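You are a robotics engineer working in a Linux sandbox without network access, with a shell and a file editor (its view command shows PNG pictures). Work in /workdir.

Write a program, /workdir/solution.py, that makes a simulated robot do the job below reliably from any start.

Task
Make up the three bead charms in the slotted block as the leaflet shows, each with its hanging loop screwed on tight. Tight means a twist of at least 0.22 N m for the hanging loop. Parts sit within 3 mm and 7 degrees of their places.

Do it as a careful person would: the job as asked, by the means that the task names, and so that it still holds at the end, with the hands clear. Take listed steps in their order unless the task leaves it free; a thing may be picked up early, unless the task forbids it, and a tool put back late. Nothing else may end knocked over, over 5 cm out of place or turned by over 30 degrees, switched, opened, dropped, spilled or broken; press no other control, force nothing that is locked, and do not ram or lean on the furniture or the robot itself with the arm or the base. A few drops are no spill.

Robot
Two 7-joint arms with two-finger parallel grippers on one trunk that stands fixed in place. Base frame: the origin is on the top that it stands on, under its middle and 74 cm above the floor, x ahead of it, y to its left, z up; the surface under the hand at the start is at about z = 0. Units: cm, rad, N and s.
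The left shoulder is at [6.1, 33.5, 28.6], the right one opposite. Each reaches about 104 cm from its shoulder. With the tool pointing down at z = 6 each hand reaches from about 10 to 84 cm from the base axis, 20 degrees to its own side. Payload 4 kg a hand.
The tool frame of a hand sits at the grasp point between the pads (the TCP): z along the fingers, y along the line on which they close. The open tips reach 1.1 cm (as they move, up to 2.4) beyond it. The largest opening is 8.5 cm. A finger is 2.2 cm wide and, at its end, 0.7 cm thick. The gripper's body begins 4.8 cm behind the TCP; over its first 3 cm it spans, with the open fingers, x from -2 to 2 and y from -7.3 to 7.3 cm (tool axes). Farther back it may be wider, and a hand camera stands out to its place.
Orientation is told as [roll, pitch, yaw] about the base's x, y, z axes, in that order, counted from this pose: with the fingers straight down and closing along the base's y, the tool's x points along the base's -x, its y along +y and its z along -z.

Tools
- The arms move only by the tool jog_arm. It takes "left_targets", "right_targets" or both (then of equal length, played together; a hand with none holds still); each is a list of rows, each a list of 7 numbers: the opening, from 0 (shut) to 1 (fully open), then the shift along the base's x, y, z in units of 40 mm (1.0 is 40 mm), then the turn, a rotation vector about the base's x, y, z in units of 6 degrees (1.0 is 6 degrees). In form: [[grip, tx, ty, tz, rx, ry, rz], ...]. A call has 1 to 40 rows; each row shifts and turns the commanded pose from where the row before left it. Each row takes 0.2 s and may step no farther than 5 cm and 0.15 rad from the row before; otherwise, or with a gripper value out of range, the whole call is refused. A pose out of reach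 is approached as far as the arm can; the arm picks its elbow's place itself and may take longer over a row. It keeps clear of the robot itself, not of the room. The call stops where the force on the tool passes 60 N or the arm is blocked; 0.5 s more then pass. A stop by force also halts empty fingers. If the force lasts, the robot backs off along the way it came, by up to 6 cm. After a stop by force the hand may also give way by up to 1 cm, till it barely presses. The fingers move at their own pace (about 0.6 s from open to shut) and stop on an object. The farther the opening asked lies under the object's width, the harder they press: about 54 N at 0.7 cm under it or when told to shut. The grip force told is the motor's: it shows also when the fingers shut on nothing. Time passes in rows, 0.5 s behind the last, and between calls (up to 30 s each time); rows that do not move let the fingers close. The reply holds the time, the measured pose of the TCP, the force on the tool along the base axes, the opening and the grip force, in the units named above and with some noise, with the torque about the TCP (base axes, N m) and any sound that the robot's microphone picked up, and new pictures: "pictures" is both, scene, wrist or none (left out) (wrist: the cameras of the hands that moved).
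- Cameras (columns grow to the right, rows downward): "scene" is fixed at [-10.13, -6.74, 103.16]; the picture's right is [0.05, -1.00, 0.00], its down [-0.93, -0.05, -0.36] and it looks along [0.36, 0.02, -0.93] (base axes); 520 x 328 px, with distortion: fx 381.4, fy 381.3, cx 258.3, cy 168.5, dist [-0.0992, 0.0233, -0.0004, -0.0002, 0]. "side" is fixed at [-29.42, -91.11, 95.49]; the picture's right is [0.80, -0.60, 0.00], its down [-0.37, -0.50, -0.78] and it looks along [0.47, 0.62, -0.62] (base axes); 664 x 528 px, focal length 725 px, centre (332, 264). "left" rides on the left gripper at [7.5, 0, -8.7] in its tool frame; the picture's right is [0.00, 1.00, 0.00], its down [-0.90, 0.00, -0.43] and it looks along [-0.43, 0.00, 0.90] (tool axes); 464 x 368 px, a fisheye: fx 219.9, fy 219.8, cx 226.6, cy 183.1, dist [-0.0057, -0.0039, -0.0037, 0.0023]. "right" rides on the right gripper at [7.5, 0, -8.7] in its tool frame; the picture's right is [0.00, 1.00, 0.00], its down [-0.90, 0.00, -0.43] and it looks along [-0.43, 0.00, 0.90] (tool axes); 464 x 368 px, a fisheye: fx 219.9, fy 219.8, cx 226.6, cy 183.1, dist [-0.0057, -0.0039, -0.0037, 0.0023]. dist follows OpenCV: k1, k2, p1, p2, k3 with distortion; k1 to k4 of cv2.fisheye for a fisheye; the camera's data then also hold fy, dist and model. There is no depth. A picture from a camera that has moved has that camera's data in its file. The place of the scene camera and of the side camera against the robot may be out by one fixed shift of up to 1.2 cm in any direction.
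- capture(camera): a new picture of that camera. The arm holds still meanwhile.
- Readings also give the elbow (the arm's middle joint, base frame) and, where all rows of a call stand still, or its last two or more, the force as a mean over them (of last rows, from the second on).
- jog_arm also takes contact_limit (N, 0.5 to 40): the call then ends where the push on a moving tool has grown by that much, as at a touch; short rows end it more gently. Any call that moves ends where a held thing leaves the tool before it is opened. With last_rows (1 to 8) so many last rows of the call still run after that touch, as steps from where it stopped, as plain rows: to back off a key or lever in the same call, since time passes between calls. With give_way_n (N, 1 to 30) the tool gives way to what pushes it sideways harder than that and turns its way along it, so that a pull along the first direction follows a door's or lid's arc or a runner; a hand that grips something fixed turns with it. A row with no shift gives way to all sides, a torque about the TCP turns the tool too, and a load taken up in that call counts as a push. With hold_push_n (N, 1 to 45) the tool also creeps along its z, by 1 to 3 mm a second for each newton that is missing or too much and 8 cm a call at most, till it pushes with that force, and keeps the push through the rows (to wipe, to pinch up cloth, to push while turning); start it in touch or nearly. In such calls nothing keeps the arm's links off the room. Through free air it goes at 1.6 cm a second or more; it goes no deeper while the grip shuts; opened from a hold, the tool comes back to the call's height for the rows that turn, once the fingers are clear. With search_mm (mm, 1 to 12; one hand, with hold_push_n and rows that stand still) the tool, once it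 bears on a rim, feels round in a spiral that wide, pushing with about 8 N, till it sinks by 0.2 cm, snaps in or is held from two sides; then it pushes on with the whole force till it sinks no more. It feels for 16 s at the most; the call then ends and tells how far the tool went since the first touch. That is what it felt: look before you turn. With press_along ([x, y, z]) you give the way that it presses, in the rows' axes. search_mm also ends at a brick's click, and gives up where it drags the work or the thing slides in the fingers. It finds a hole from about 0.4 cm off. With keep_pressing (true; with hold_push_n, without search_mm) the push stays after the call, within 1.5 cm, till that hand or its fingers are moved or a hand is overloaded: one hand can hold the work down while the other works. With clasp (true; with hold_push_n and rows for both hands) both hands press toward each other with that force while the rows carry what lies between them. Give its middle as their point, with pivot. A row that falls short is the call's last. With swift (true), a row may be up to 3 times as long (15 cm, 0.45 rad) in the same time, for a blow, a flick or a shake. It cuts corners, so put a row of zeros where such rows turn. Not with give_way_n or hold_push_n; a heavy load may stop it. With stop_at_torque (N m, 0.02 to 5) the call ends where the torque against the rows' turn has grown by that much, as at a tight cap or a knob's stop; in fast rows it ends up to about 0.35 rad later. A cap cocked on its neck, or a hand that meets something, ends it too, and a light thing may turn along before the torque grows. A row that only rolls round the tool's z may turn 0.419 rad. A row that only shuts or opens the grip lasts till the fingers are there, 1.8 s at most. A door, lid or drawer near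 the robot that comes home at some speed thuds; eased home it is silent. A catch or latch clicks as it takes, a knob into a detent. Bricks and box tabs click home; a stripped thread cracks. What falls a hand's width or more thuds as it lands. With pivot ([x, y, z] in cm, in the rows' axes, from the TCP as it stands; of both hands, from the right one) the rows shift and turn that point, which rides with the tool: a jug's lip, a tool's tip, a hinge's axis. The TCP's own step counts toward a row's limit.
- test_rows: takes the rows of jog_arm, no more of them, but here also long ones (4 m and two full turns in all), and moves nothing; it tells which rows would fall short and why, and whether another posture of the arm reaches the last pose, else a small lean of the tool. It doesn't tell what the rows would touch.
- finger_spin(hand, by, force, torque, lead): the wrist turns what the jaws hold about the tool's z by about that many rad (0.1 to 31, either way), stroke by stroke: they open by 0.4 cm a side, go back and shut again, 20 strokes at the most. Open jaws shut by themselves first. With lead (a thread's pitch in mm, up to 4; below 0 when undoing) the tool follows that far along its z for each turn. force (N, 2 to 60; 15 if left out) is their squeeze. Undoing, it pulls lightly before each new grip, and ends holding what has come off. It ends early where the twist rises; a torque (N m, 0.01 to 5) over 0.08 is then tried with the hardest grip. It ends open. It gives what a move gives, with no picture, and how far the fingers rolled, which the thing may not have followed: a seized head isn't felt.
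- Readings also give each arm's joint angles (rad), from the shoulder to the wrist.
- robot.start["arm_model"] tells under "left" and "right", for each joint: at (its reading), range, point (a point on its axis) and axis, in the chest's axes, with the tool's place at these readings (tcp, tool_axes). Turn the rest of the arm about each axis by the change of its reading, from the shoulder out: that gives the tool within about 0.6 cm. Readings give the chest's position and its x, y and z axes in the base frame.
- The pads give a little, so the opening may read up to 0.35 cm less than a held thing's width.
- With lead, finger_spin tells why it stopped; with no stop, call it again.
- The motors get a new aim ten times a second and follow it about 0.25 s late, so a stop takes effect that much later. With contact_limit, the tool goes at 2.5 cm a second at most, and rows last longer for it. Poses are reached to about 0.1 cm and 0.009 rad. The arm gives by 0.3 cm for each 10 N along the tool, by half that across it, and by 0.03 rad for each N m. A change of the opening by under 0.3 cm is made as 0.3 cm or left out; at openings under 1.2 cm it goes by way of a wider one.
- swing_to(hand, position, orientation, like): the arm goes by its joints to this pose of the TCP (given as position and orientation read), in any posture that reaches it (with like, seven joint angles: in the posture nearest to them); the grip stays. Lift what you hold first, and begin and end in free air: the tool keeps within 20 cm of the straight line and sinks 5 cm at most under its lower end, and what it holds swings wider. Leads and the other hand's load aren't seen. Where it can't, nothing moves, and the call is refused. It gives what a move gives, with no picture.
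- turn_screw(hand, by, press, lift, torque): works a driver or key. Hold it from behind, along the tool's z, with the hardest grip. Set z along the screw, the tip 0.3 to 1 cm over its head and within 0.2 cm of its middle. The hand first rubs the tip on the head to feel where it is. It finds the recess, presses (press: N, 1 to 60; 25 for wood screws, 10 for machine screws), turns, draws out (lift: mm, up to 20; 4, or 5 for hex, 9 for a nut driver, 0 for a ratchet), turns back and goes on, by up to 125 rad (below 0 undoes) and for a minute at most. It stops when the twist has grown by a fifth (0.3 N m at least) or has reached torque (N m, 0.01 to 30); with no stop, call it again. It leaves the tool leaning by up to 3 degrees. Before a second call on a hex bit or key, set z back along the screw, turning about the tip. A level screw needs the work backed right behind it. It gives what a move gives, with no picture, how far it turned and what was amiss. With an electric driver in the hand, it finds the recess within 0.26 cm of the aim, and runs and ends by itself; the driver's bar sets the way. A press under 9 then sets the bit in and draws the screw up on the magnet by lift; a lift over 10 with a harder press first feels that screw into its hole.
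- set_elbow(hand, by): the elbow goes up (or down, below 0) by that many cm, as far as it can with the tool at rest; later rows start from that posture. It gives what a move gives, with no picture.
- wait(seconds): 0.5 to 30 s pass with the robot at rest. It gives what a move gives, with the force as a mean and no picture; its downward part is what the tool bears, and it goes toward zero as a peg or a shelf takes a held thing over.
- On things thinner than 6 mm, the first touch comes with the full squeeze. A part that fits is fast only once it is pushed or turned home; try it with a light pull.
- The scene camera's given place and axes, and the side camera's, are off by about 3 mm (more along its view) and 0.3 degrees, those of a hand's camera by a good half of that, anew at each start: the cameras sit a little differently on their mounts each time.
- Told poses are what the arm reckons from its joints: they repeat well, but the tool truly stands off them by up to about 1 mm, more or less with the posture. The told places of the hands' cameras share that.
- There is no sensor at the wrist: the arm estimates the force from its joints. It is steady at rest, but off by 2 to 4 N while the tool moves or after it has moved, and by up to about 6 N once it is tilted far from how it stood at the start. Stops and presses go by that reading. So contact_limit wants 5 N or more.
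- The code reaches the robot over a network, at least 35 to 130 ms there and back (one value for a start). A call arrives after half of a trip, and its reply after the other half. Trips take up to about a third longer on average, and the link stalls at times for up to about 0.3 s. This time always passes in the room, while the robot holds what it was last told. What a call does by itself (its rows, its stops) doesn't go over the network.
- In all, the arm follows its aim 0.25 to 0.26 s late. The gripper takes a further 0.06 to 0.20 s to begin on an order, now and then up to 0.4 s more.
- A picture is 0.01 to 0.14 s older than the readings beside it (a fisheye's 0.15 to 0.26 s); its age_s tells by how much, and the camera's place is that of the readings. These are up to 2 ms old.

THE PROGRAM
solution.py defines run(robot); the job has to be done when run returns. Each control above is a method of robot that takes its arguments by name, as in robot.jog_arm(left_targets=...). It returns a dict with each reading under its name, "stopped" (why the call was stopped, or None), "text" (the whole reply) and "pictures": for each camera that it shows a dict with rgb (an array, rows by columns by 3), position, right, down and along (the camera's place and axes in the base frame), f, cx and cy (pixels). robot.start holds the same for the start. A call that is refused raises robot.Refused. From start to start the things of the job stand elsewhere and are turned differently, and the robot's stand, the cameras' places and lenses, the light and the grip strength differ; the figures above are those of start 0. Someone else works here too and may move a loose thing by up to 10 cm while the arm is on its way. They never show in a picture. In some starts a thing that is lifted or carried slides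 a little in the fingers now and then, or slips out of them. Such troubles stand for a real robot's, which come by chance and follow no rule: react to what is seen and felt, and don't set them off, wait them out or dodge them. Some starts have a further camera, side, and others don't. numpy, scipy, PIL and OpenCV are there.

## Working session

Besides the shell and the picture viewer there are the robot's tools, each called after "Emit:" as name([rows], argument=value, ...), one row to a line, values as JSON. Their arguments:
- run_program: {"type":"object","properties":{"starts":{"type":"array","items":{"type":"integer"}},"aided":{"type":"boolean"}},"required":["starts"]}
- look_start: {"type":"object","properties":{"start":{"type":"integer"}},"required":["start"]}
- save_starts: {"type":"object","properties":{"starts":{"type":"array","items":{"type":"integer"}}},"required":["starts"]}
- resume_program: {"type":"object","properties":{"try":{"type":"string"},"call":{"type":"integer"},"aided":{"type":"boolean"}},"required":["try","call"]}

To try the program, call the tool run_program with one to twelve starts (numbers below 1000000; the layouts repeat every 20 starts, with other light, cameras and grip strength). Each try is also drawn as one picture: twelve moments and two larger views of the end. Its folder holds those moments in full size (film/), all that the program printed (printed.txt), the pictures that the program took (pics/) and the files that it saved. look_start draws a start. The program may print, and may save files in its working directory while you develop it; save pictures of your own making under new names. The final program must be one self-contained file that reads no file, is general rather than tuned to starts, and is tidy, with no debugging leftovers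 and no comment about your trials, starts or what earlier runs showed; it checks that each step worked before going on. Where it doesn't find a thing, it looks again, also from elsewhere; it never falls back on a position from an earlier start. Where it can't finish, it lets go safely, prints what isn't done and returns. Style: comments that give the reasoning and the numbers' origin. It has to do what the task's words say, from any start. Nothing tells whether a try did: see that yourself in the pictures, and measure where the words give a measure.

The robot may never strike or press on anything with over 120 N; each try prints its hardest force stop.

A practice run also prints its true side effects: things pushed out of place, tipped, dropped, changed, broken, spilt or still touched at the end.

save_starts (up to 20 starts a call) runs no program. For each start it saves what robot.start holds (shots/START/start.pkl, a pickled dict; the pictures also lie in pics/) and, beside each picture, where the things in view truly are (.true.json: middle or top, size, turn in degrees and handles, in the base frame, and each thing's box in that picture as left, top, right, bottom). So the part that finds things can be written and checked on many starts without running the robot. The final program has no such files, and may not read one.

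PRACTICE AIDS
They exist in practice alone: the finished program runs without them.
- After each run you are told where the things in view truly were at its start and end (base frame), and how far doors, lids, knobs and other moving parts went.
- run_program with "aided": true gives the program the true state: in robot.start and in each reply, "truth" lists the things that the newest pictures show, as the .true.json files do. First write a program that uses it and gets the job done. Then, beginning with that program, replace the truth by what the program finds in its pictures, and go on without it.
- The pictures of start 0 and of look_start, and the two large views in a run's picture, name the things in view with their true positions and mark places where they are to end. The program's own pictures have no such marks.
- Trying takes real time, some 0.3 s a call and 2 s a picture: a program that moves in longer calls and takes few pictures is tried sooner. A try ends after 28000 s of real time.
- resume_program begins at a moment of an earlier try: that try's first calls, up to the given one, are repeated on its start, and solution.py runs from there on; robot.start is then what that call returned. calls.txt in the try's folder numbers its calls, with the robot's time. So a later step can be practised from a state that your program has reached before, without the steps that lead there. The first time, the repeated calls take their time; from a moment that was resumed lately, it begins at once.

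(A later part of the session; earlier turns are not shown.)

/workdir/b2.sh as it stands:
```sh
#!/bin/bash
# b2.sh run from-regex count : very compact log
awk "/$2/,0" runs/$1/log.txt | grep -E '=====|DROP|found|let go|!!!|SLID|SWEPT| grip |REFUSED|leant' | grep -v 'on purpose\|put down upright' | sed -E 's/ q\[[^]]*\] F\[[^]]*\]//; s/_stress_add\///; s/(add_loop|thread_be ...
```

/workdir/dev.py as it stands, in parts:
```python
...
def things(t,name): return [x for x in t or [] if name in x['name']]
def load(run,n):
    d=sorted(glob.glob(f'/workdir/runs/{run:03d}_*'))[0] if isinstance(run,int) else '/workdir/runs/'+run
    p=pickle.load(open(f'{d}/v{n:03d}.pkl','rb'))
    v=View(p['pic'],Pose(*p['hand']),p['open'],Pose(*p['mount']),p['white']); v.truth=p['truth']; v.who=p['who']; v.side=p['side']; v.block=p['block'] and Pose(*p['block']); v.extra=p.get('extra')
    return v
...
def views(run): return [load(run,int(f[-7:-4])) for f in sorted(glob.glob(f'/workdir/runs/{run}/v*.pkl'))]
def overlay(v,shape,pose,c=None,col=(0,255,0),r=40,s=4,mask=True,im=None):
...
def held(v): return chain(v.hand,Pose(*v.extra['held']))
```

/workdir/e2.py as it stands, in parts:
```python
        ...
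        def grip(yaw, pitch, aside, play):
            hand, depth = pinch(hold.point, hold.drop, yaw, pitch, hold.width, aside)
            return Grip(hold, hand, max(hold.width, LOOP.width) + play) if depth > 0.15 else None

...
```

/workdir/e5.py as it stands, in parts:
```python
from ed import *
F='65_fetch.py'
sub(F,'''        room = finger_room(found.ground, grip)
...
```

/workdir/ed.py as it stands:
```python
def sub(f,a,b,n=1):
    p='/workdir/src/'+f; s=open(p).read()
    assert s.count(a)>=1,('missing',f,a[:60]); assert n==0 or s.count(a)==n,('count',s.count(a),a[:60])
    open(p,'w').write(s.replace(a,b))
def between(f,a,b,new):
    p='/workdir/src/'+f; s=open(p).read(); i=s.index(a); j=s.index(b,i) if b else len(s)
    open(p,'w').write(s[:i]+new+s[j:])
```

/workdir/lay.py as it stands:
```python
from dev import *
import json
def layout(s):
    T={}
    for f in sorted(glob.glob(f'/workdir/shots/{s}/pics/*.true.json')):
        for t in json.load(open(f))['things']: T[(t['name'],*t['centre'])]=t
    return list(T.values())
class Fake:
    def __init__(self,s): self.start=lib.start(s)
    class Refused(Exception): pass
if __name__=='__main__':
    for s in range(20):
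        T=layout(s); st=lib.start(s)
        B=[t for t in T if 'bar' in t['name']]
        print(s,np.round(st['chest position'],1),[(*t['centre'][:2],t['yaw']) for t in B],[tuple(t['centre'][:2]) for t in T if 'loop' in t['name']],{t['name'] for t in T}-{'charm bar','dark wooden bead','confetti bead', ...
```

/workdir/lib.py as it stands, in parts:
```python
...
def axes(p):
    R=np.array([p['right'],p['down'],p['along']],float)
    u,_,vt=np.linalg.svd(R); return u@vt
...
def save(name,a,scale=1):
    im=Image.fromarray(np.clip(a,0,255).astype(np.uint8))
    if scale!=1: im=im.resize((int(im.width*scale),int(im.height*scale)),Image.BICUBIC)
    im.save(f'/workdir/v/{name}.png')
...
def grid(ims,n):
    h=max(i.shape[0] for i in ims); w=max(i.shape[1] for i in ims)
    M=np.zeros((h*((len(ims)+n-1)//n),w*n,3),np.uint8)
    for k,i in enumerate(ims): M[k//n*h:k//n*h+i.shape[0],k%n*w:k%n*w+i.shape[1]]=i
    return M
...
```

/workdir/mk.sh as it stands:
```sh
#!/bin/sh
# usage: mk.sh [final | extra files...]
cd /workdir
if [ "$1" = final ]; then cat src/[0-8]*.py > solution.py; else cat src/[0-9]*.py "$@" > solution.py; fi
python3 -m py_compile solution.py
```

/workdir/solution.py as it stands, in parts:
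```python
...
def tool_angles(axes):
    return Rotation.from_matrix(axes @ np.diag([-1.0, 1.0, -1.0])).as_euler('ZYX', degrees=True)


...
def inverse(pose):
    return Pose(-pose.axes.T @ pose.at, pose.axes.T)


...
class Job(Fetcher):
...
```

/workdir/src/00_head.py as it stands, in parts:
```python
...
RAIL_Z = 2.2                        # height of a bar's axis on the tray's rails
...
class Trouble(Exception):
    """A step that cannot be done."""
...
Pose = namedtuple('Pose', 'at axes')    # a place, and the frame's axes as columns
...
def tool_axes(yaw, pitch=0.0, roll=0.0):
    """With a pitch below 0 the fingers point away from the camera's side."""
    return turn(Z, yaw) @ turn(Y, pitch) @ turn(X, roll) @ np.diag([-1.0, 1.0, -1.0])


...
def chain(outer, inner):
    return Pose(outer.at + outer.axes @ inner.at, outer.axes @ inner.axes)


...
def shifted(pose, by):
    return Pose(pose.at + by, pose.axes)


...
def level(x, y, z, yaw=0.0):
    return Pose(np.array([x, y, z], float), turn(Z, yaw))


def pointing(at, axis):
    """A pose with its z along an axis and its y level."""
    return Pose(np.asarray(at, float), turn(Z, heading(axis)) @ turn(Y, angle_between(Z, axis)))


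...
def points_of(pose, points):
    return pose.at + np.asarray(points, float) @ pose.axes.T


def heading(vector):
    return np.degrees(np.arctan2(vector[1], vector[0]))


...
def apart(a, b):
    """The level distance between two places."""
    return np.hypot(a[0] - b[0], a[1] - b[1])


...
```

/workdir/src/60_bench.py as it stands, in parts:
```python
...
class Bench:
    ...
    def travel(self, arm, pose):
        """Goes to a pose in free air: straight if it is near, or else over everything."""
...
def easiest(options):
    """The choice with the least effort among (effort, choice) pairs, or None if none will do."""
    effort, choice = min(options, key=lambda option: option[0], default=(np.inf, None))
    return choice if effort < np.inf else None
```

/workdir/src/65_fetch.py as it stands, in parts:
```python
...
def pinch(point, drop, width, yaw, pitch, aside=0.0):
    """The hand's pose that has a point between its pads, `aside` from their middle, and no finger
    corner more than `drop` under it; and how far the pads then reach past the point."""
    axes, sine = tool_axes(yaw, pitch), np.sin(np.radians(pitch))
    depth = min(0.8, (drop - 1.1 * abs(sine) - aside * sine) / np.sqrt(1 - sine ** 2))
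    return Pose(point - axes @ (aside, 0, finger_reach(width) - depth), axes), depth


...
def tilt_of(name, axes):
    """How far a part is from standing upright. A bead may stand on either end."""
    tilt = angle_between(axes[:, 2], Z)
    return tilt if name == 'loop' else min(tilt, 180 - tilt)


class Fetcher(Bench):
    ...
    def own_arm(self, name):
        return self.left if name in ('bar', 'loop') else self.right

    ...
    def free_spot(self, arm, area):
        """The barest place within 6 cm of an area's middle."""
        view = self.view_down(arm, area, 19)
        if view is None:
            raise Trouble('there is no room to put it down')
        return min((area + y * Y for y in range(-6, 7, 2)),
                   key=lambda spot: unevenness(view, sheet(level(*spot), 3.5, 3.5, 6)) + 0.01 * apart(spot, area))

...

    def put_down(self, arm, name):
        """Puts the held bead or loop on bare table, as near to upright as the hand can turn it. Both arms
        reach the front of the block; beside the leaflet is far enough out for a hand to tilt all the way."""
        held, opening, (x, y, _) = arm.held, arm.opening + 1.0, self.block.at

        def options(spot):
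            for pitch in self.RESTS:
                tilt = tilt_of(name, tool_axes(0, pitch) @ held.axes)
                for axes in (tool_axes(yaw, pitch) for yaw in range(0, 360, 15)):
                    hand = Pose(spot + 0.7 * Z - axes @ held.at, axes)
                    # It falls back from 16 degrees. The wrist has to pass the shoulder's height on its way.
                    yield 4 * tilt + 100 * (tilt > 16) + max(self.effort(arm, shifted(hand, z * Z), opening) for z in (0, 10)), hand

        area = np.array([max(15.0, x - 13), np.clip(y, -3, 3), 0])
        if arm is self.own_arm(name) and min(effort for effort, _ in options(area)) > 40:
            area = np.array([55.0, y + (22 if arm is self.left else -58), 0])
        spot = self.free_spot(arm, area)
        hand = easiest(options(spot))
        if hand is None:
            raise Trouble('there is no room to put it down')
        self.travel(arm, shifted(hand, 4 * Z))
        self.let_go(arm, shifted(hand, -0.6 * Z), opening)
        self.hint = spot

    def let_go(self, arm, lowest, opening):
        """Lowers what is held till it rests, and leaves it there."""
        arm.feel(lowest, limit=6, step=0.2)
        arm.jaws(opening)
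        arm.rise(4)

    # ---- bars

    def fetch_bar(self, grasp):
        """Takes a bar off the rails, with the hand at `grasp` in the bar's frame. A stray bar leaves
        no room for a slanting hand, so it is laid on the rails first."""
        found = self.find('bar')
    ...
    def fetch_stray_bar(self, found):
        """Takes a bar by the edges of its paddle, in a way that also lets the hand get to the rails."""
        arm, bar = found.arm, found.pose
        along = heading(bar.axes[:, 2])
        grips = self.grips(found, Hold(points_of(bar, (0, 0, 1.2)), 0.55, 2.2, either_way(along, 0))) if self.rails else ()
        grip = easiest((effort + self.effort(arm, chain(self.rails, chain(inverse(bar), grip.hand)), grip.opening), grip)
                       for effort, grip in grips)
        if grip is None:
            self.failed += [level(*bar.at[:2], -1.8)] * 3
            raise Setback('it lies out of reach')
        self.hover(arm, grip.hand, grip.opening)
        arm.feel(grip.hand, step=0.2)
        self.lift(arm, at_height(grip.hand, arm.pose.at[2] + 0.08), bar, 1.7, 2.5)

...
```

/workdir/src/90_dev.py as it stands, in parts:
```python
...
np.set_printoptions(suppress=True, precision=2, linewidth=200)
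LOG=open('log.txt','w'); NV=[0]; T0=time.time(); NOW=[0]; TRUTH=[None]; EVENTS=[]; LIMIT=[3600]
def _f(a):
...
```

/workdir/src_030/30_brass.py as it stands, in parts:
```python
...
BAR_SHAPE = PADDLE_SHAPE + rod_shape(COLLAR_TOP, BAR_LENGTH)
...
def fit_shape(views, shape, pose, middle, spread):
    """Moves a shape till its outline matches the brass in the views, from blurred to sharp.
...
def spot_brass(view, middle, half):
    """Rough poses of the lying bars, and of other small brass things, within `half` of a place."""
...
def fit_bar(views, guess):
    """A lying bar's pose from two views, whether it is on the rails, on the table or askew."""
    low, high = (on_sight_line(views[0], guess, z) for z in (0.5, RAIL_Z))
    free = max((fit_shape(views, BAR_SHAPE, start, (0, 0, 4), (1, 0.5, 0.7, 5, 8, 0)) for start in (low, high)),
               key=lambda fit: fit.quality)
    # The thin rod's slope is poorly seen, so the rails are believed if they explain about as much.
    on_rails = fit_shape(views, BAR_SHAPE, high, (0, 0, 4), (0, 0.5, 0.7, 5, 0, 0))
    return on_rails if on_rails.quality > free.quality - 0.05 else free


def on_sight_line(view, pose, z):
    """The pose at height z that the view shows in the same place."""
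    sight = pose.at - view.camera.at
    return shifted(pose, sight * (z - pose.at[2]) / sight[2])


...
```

```bash
cd /workdir; ./b2.sh 031_start1 '===== bar1' 10 | cut -c1-200; awk '/===== bar3/,/===== dark1/' runs/031_start1/log.txt | grep -E 'brass \[\[|fit_bar' | cut -c1-170 | head -20; echo; awk '/===== bar3/,/===== dark1/' runs/031_start10/log.txt | grep -E 'brass \[\[|fit_bar|shut|CONTACT|found' | cut -c1-190 | head -24
```

```text
8 ===== bar1 95r
10 found bar <[29 20 2 ] z[1.0, 0.08, 0.0] h4> tilt 90 yaw -85.0
11 DROP bar1 [32 4 20 ] 25
13 found bar <[30 3 0.81] z[1.0, 0.01, -0.05] h0> tilt 96 yaw -97.0
13 !!! Setback fetch_bar/fetch_stray_bar/lift the jaws did not get it
16 found bar <[30 9 2 ] z[1.0, 0.06, 0.0] h4> tilt 90 yaw -86.0
19 ===== bar2 303r
21 found bar <[29 15 2 ] z[1.0, 0.06, 0.0] h4> tilt 90 yaw -86.0
22 DROP bar2 [34 5 20 ] 25
24 found bar <[35 9 0.78] z[0.15, 0.98, 0.11] h81> tilt 84 yaw 171.0
[465s v31]    brass [[30.4, 3.7]] [[26.4, 20.2], [27.7, 8.9], [27.0, 14.5]]
[476s v32]    fit_bar <[30.21  3.57  0.9 ] z[1.0, -0.02, -0.06] h-1> 0.63 169.61
[525s v38]    brass [[30.6, 3.5]] [[27.5, 8.6]]
[540s v39]    fit_bar <[30.3   3.51  1.25] z[1.0, -0.02, -0.1] h-1> 0.65 182.25
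[552s v40]    brass [[30.4, 3.7]] [[27.5, 8.6]]
[562s v41]    fit_bar <[30.06  3.61  0.69] z[1.0, -0.03, -0.03] h-2> 0.58 149.31
[655s v53]    brass [[30.4, 3.8]] [[26.3, 20.2], [27.4, 8.6], [26.9, 14.5]]
[668s v54]    fit_bar <[30.48  3.41  1.33] z[0.99, 0.0, -0.14] h0> 0.67 204.66
[716s v58]    brass [[30.2, 3.5]] [[27.4, 8.1]]
[731s v59]    fit_bar <[30.34  3.5   1.17] z[1.0, -0.02, -0.09] h-1> 0.66 243.23
[745s v60]    brass [[29.6, 3.5]] [[27.5, 8.7], [33.0, 3.4]]
[756s v61]    fit_bar <[30.26  3.6   0.64] z[1.0, -0.03, -0.03] h-2> 0.57 170.04

[241s v19]    brass [[30.3, 9.9]] [[27.3, 10.4], [26.9, 16.0], [26.8, 21.9]]
[251s v20]    fit_bar <[30.29 10.26  2.2 ] z[1.0, 0.03, 0.0] h2> 0.97 655.30
[251s v20] found bar <[30.29 10.26  2.2 ] z[1.0, 0.03, 0.0] h2> true-est [-0.09 -0.02 -0.  ] tilt 90 yaw -88.0
[276s v21]    shut fetch_bar/lift 0.36
[300s v22]    brass [[30.0, -13.3]] []
[307s v23]    fit_bar <[ 30.3  -13.08   1.39] z[-0.39, -0.91, -0.12] h-113> 0.34 106.23
[330s v26]    brass [[29.9, -13.4]] [[37.4, -27.5], [25.8, -28.6]]
[343s v27]    fit_bar <[ 30.37 -13.22   2.01] z[-0.4, -0.9, -0.16] h-114> 0.74 395.00
[343s v27] found bar <[ 30.37 -13.22   2.01] z[-0.4, -0.9, -0.16] h-114> true-est [-0.25 -0.12  0.08] tilt 101 yaw 129.0
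[352s v27]    ! fetch_stray_bar/feel/send l [ 29.99 -14.32   4.95] [66.  0. -0.] q[67 46  6 89 -6 45 56] F[ 1.   0.  -0.4] o3.09 stopped in row 10 (left hand): CONTACT
[353s v27]    ! fetch_stray_bar/feel/send l [ 29.98 -14.27   4.96] [66.  0.  0.] q[66 46  6 88 -6 46 56] F[1.7 0.8 0.1] o3.09 stopped in row 3 (left hand): CONTACT
[356s v27]    shut fetch_stray_bar/lift 0.51
[369s v28]    brass [[29.3, -14.5]] []
[390s v31]    brass [[30.0, -12.8]] [[37.4, -27.5], [25.8, -28.6]]
[405s v32]    fit_bar <[ 30.26 -13.36   2.1 ] z[-0.44, -0.88, -0.17] h-116> 0.63 291.26
[422s v34]    brass [[30.3, -12.9]] []
[434s v35]    fit_bar <[ 30.01 -13.48   2.34] z[-0.41, -0.89, -0.21] h-115> 0.32 100.77
[465s v38]    brass [[25.0, -28.6]] [[36.9, -27.8], [37.1, -32.1], [25.8, -42.8], [31.6, -37.6]]
[478s v39]    fit_bar <[ 26.06 -29.13   2.2 ] z[0.14, 0.99, 0.0] h82> -4.15 -654.00
[604s v52]    brass [[29.8, -13.0]] [[37.4, -27.7], [25.5, -29.0]]
[620s v53]    fit_bar <[ 30.19 -13.38   2.19] z[-0.43, -0.88, -0.18] h-116> 0.57 311.73
[643s v55]    brass [[30.5, -13.3]] []
[655s v56]    fit_bar <[ 30.02 -13.48   2.41] z[-0.41, -0.88, -0.22] h-115> 0.42 182.05
[696s v59]    brass [[24.8, -28.5]] [[36.8, -27.8], [37.1, -32.0], [31.5, -37.8], [25.5, -43.1], [31.6, -43.1]]
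```

```bash
cd /workdir; cat > t55.py <<'E'
from dev import *
ims=[]
for run,(a,b) in (('031_start1',(12,13)),('031_start1',(31,32)),('031_start1',(53,54)),('031_start10',(26,27)),('031_start10',(31,32))):
    w,v=load(run,a),load(run,b)
    tr=[t for t in things(v.truth,'bar') if t['tilt']>45]
    g=spot_brass(w,w.camera.at*(1,1,0),14)[0]
    g=min(g,key=lambda p:p.at[1])
    f=fit_bar([w,v],g); c=points_of(f.pose,(0,0,5.5))
    t=min(tr,key=lambda t:apart(t['centre'],c)); print(run,b,f.pose.at,f.pose.axes[:,2],round(f.quality,2),t['centre'],t['tilt'],t['yaw'],t['size'] if 'size' in t else '',np.array(t['centre'])-c)
    ims+=[overlay(x,BAR_SHAPE,f.pose,c,r=80,s=2) for x in (w,v)]
save('a',grid(ims,4))
E
python3 t55.py
```

```text
031_start1 13 [30.06  3.87  0.82] [ 1.    0.01 -0.06] 0.9 [35.6, 3.8, 0.7] 96 -97.0 [2.2, 1.0, 11.0] [ 0.05 -0.11  0.19]
031_start1 32 [30.21  3.55  0.91] [ 1.   -0.02 -0.06] 0.62 [35.7, 3.4, 0.7] 96 179.0 [2.2, 1.0, 11.0] [ 0.   -0.04  0.1 ]
031_start1 54 [30.49  3.4   1.37] [ 0.99  0.   -0.14] 0.67 [35.7, 3.4, 0.7] 96 179.0 [2.2, 1.0, 11.0] [-0.24 -0.01  0.11]
031_start10 27 [ 30.36 -13.23   2.03] [-0.4  -0.9  -0.16] 0.74 [27.9, -18.3, 1.2] 101 129.0 [2.2, 1.0, 11.0] [-0.24 -0.12  0.06]
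031_start10 32 [ 30.29 -13.36   2.04] [-0.44 -0.88 -0.17] 0.64 [27.7, -18.2, 1.2] 101 66.0 [2.2, 1.0, 11.0] [-0.17  0.01  0.07]
```

View /workdir/v/a.png

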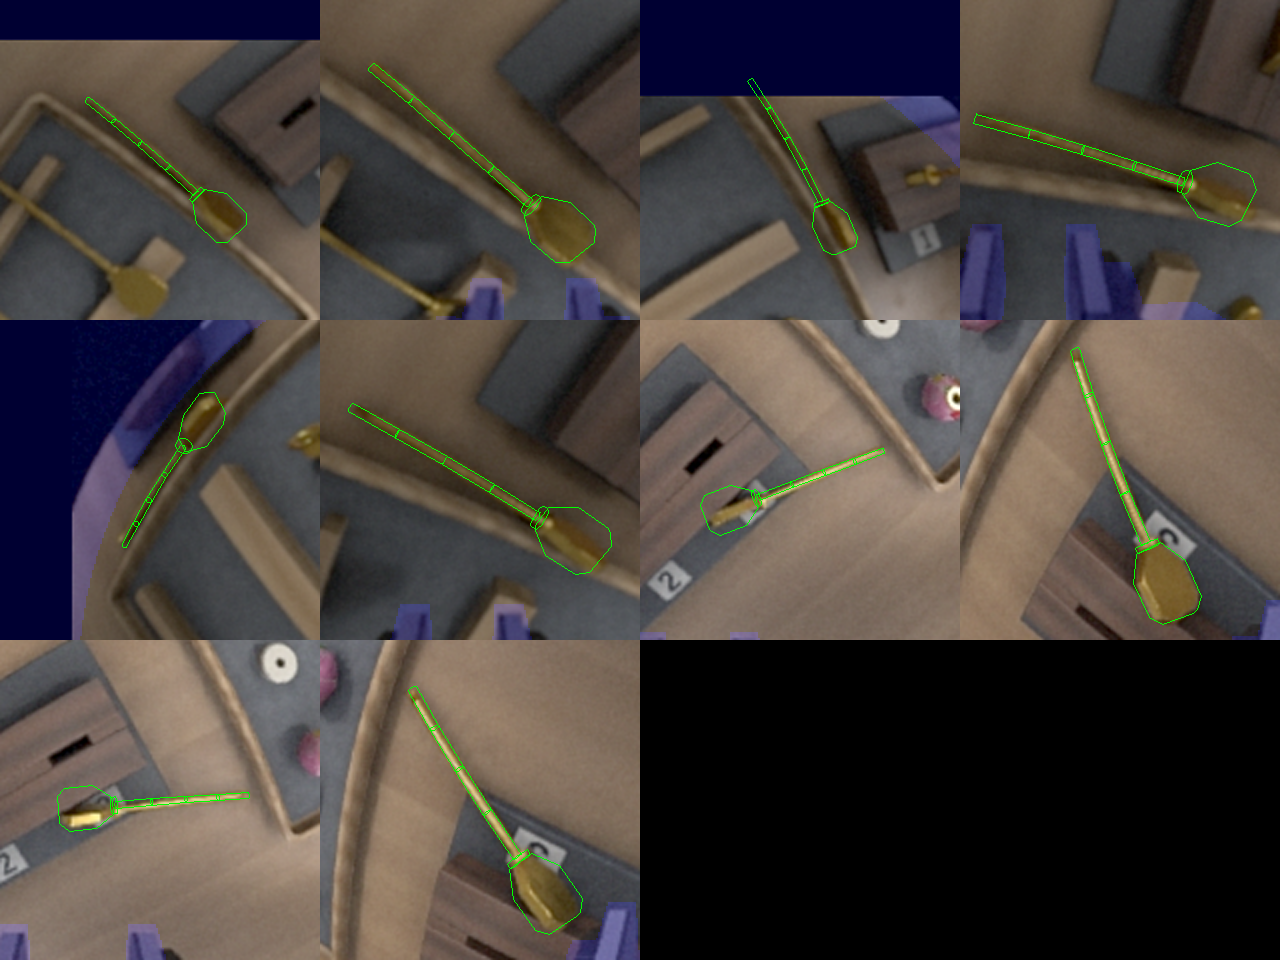

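```bash
cd /workdir; cp -r src src_031; cat > t56.py <<'E'
from ed import *
between('30_brass.py','    low, high = (on_sight_line(views[0], guess, z)','    # The thin rod','''    low, high = (on_sight_line(views[0], guess, z) for z in (0.5, RAIL_Z))
    free = max((fit_shape(views, BAR_SHAPE, chain(start, level(0, 0, 0, roll)), (0, 0, 4), (1, 0.5, 0.7, 5, 8, 30))
                for start, roll in ((low, 0), (low, 60), (low, -60), (high, 0))), key=lambda fit: fit.quality)
''')
sub('30_brass.py','''"""A lying bar's pose from two views, whether it is on the rails, on the table or askew."""''','''"""A lying bar's pose from two views, whether it is on the rails, on the table or leaning on something."""''')
sub('65_fetch.py','''        """Takes a bar by the edges of its paddle, in a way that also lets the hand get to the rails."""
        arm, bar = found.arm, found.pose
''','''        """Takes a bar by its paddle, flat or on edge, in a way that also lets the hand get to the rails."""
        arm, bar = found.arm, pointing(found.pose.at, found.pose.axes[:, 2])
''')
sub('65_fetch.py','bar, 1.7, 2.5)','bar, 0.3, 2.5)')
between('65_fetch.py','    def put_down(self','    def let_go','''    def put_down(self, arm, name):
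        """Puts the held bead or loop on bare table: upright if the hand can turn it so, or else lying the
        way that suits the next grip. Both arms reach the front of the block; beside the leaflet is far
        enough out for a hand to tilt all the way."""
        held, opening, (x, y, _) = arm.held, arm.opening + 1.0, self.block.at

        def options(spot):
            middle = spot + 0.7 * Z
            for pitch, yaw in itertools.product(self.RESTS, range(0, 360, 15)):
                axes = tool_axes(yaw, pitch)
                hand, part = Pose(middle - axes @ held.at, axes), axes @ held.axes
                tilt = tilt_of(name, part)
                # The wrist has to pass the shoulder's height on its way.
                effort = max(self.effort(arm, shifted(hand, z * Z), opening) for z in (0, 10)) + 4 * min(tilt, 16)
                if tilt > 16:       # from less than this a part falls back on its end
                    next_grip, _ = pinch(middle, 0.55, 0.0, heading(part[:, 2]) + 180, -21)
                    effort += 150 + abs(pitch) + min(self.effort(arm, next_grip, opening), 300)
                yield effort, hand

        def least(area):
            return min(effort for effort, _ in options(area))

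        area = np.array([max(15.0, x - 13), np.clip(y, -3, 3), 0])
        far = np.array([55.0, y + (22 if arm is self.left else -58), 0])
        if arm is self.own_arm(name) and least(area) > 40 and least(far) < least(area) - 20:
            area = far
        spot = self.free_spot(arm, area)
        hand = easiest(options(spot))
        if hand is None:
            raise Trouble('there is no room to put it down')
        self.travel(arm, shifted(hand, 4 * Z))
        self.let_go(arm, shifted(hand, -0.6 * Z), opening)
        self.hint = spot

''')
E
python3 t56.py; python3 t55.py; awk '/===== pink1/,/===== yellow2/' runs/031_start7/log.txt | grep -E "beads \[.*pink|found|DROP|hole|axis|round|grip|!!!" | cut -c1-150 | head -24
```

```text
031_start1 13 [30.17  3.73  1.13] [ 0.99  0.03 -0.1 ] 0.94 [35.6, 3.8, 0.7] 96 -97.0 [2.2, 1.0, 11.0] [-0.04 -0.07  0.11]
031_start1 32 [30.39  3.54  1.56] [ 0.99 -0.02 -0.15] 0.9 [35.7, 3.4, 0.7] 96 179.0 [2.2, 1.0, 11.0] [-0.13 -0.05 -0.04]
031_start1 54 [30.44  3.44  1.68] [ 0.98 -0.   -0.18] 0.89 [35.7, 3.4, 0.7] 96 179.0 [2.2, 1.0, 11.0] [-0.15 -0.03 -0.  ]
031_start10 27 [ 30.15 -13.22   2.25] [-0.38 -0.91 -0.19] 0.94 [27.9, -18.3, 1.2] 101 129.0 [2.2, 1.0, 11.0] [-0.18 -0.1   0.  ]
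031_start10 32 [ 29.94 -13.3    2.49] [-0.39 -0.89 -0.22] 0.93 [27.7, -18.2, 1.2] 101 66.0 [2.2, 1.0, 11.0] [-0.07  0.01 -0.06]
[609s v40]    beads [('blue', 21, -32, 4.3), ('purple', 27, -32, 3.2), ('teal', 27, -27, 3.0), ('pink', 21, -18, 2.2), ('orange', 32, -18, 2.0), ('yel
[628s v41]    beads [('pink', 21, -18, 2.4)]
[628s v41]    round 0.27
[628s v41]    hole examine_bead [-0.07  0.03  0.  ] 0.54
[628s v41] found pink <[ 21.15 -17.82   2.17] z[0.0, 0.0, 1.0] h0> true-est [ 0.05  0.02 -0.37] tilt 0 yaw -180.0
[628s v41] grip (array([-130.,   -9.,    0.]), 'open', 3.6, 'room', 0.3, 'floor', np.float64(0.5), 'w', 2.7)
[660s v41] DROP pink1 [24.74 -1.79 20.  ] 25
[663s v41] !!! Slipped _stress_add/thread_bead/_stress_travel on purpose
[670s v42]    beads [('pink', 27, -3, 1.8), ('spacer', 24, 1, 3.8), ('spacer', 24, 7, 3.6), ('spacer', 24, -5, 3.2), ('dark', 29, -3, 1.1)]
[676s v43]    beads [('pink', 27, -3, 2.0), ('dark', 29, -3, 1.4)]
[676s v43]    round 0.08
[676s v43]    hole examine_bead [ 0.49 -0.01  0.  ] 0.54
[676s v43]    axis [0.41 0.   0.91] 1.80
[676s v43] found pink <[26.33 -3.27  3.9 ] z[0.41, 0.0, 0.91] h0> true-est [0.47 0.07 0.  ] tilt 180 yaw -86.0
[676s v43] grip None
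[676s v43] !!! Setback _stress_add/thread_bead/fetch it has to be pushed clear first
[680s v44]    beads [('pink', 27, -3, 2.0), ('spacer', 24, 1, 3.8), ('spacer', 24, 7, 3.6), ('spacer', 24, -5, 3.1)]
[686s v45]    beads [('pink', 27, -3, 2.0), ('dark', 29, -3, 1.3)]
[686s v45]    round 0.07
[686s v45]    hole examine_bead [0.49 0.   0.  ] 0.55
[686s v45]    axis [0.45 0.   0.89] 1.88
[686s v45] found pink <[26.33 -3.27  3.9 ] z[0.45, 0.0, 0.89] h0> true-est [0.47 0.07 0.  ] tilt 180 yaw -86.0
[686s v45] grip None
[686s v45] !!! Setback _stress_add/thread_bead/fetch it lies out of reach
```

```bash
cd /workdir; sed -i 's/LIMIT=\[3600\]/LIMIT=[5000]/' src/90_dev.py; ./mk.sh; tail -3 solution.py | cut -c1-150; cat > t57.py <<'E'
from lay import *
import time
j=Job(Fake(0))
for bx,by in ((27.7,-9),(27.7,11),(37.7,1)):
    j.block=j.left.block=j.right.block=level(bx,by,0); j.charms=[['bar','dark','pink','spacer','blue']]*3
    j.free_spot=lambda arm,area: area; j.travel=lambda *a: None
    for pitch,ax in ((-21,-X),(-21,X),(0,X),(0,-X),(0,Y),(21,X)):
        arm=j.left
        def lg(arm,hand,o): 
            p=chain(hand,arm.held); print(bx,by,pitch,ax,'->',hand.at.round(),tool_angles(hand.axes).round(),'tilt',round(tilt_of('loop',p.axes)),'head',round(heading(p.axes[:,2])),round(time.time()-t,1))
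        j.let_go=lg
        hand,_=pinch(np.array([0,0,0.7]),0.55,1.4,0,pitch); arm.held=chain(inverse(hand),pointing((0,0,0.7),ax)); arm.opening=1.3; t=time.time()
        j.put_down(arm,'loop')
E
python3 t57.py
```

```text
    try: _run(Spy(robot))
    except Exception: traceback.print_exc(file=LOG); LOG.flush(); print(traceback.format_exc()[-300:])
    print('sim',NOW[0],'real',round(time.time()-T0),'views',NV[0],len(EVENTS),[e[:70] for e in EVENTS[:5]])
27.7 -9 -21 [-1. -0. -0.] -> [53. 14.  1.] [150.  57.   0.] tilt 12 head -30 5.2
27.7 -9 -21 [1. 0. 0.] -> [15. -3.  2.] [45.  0.  0.] tilt 111 head 45 5.2
27.7 -9 0 [1. 0. 0.] -> [15. -3.  2.] [45.  0.  0.] tilt 90 head 45 5.0
27.7 -9 0 [-1. -0. -0.] -> [15. -3.  2.] [120.   0.   0.] tilt 90 head -60 4.9
27.7 -9 0 [0. 1. 0.] -> [15. -3.  2.] [-150.    0.    0.] tilt 90 head -60 4.5
27.7 -9 21 [1. 0. 0.] -> [15. -3.  2.] [45.  0.  0.] tilt 69 head 45 4.3
27.7 11 -21 [-1. -0. -0.] -> [55. 35.  1.] [90. 54.  0.] tilt 15 head -90 4.1
27.7 11 -21 [1. 0. 0.] -> [15.  3.  2.] [-30.   0.   0.] tilt 111 head -30 4.1
27.7 11 0 [1. 0. 0.] -> [15.  3.  2.] [-30.   0.   0.] tilt 90 head -30 4.5
27.7 11 0 [-1. -0. -0.] -> [15.  3.  2.] [135.   0.   0.] tilt 90 head -45 4.6
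27.7 11 0 [0. 1. 0.] -> [15.  3.  2.] [-135.    0.    0.] tilt 90 head -45 4.7
27.7 11 21 [1. 0. 0.] -> [15.  3.  2.] [-30.   0.   0.] tilt 69 head -30 4.8
37.7 1 -21 [-1. -0. -0.] -> [53. 24.  1.] [150.  54.   0.] tilt 15 head -30 5.2
37.7 1 -21 [1. 0. 0.] -> [25.  1.  2.] [150.   0.   0.] tilt 111 head 150 5.3
37.7 1 0 [1. 0. 0.] -> [25.  1.  2.] [150.   0.   0.] tilt 90 head 150 5.2
37.7 1 0 [-1. -0. -0.] -> [25.  1.  2.] [120.   0.   0.] tilt 90 head -60 5.1
37.7 1 0 [0. 1. 0.] -> [25.  1.  2.] [120.   0.   0.] tilt 90 head -150 5.1
37.7 1 21 [1. 0. 0.] -> [25.  1.  2.] [150.   0.   0.] tilt 69 head 150 5.2
```

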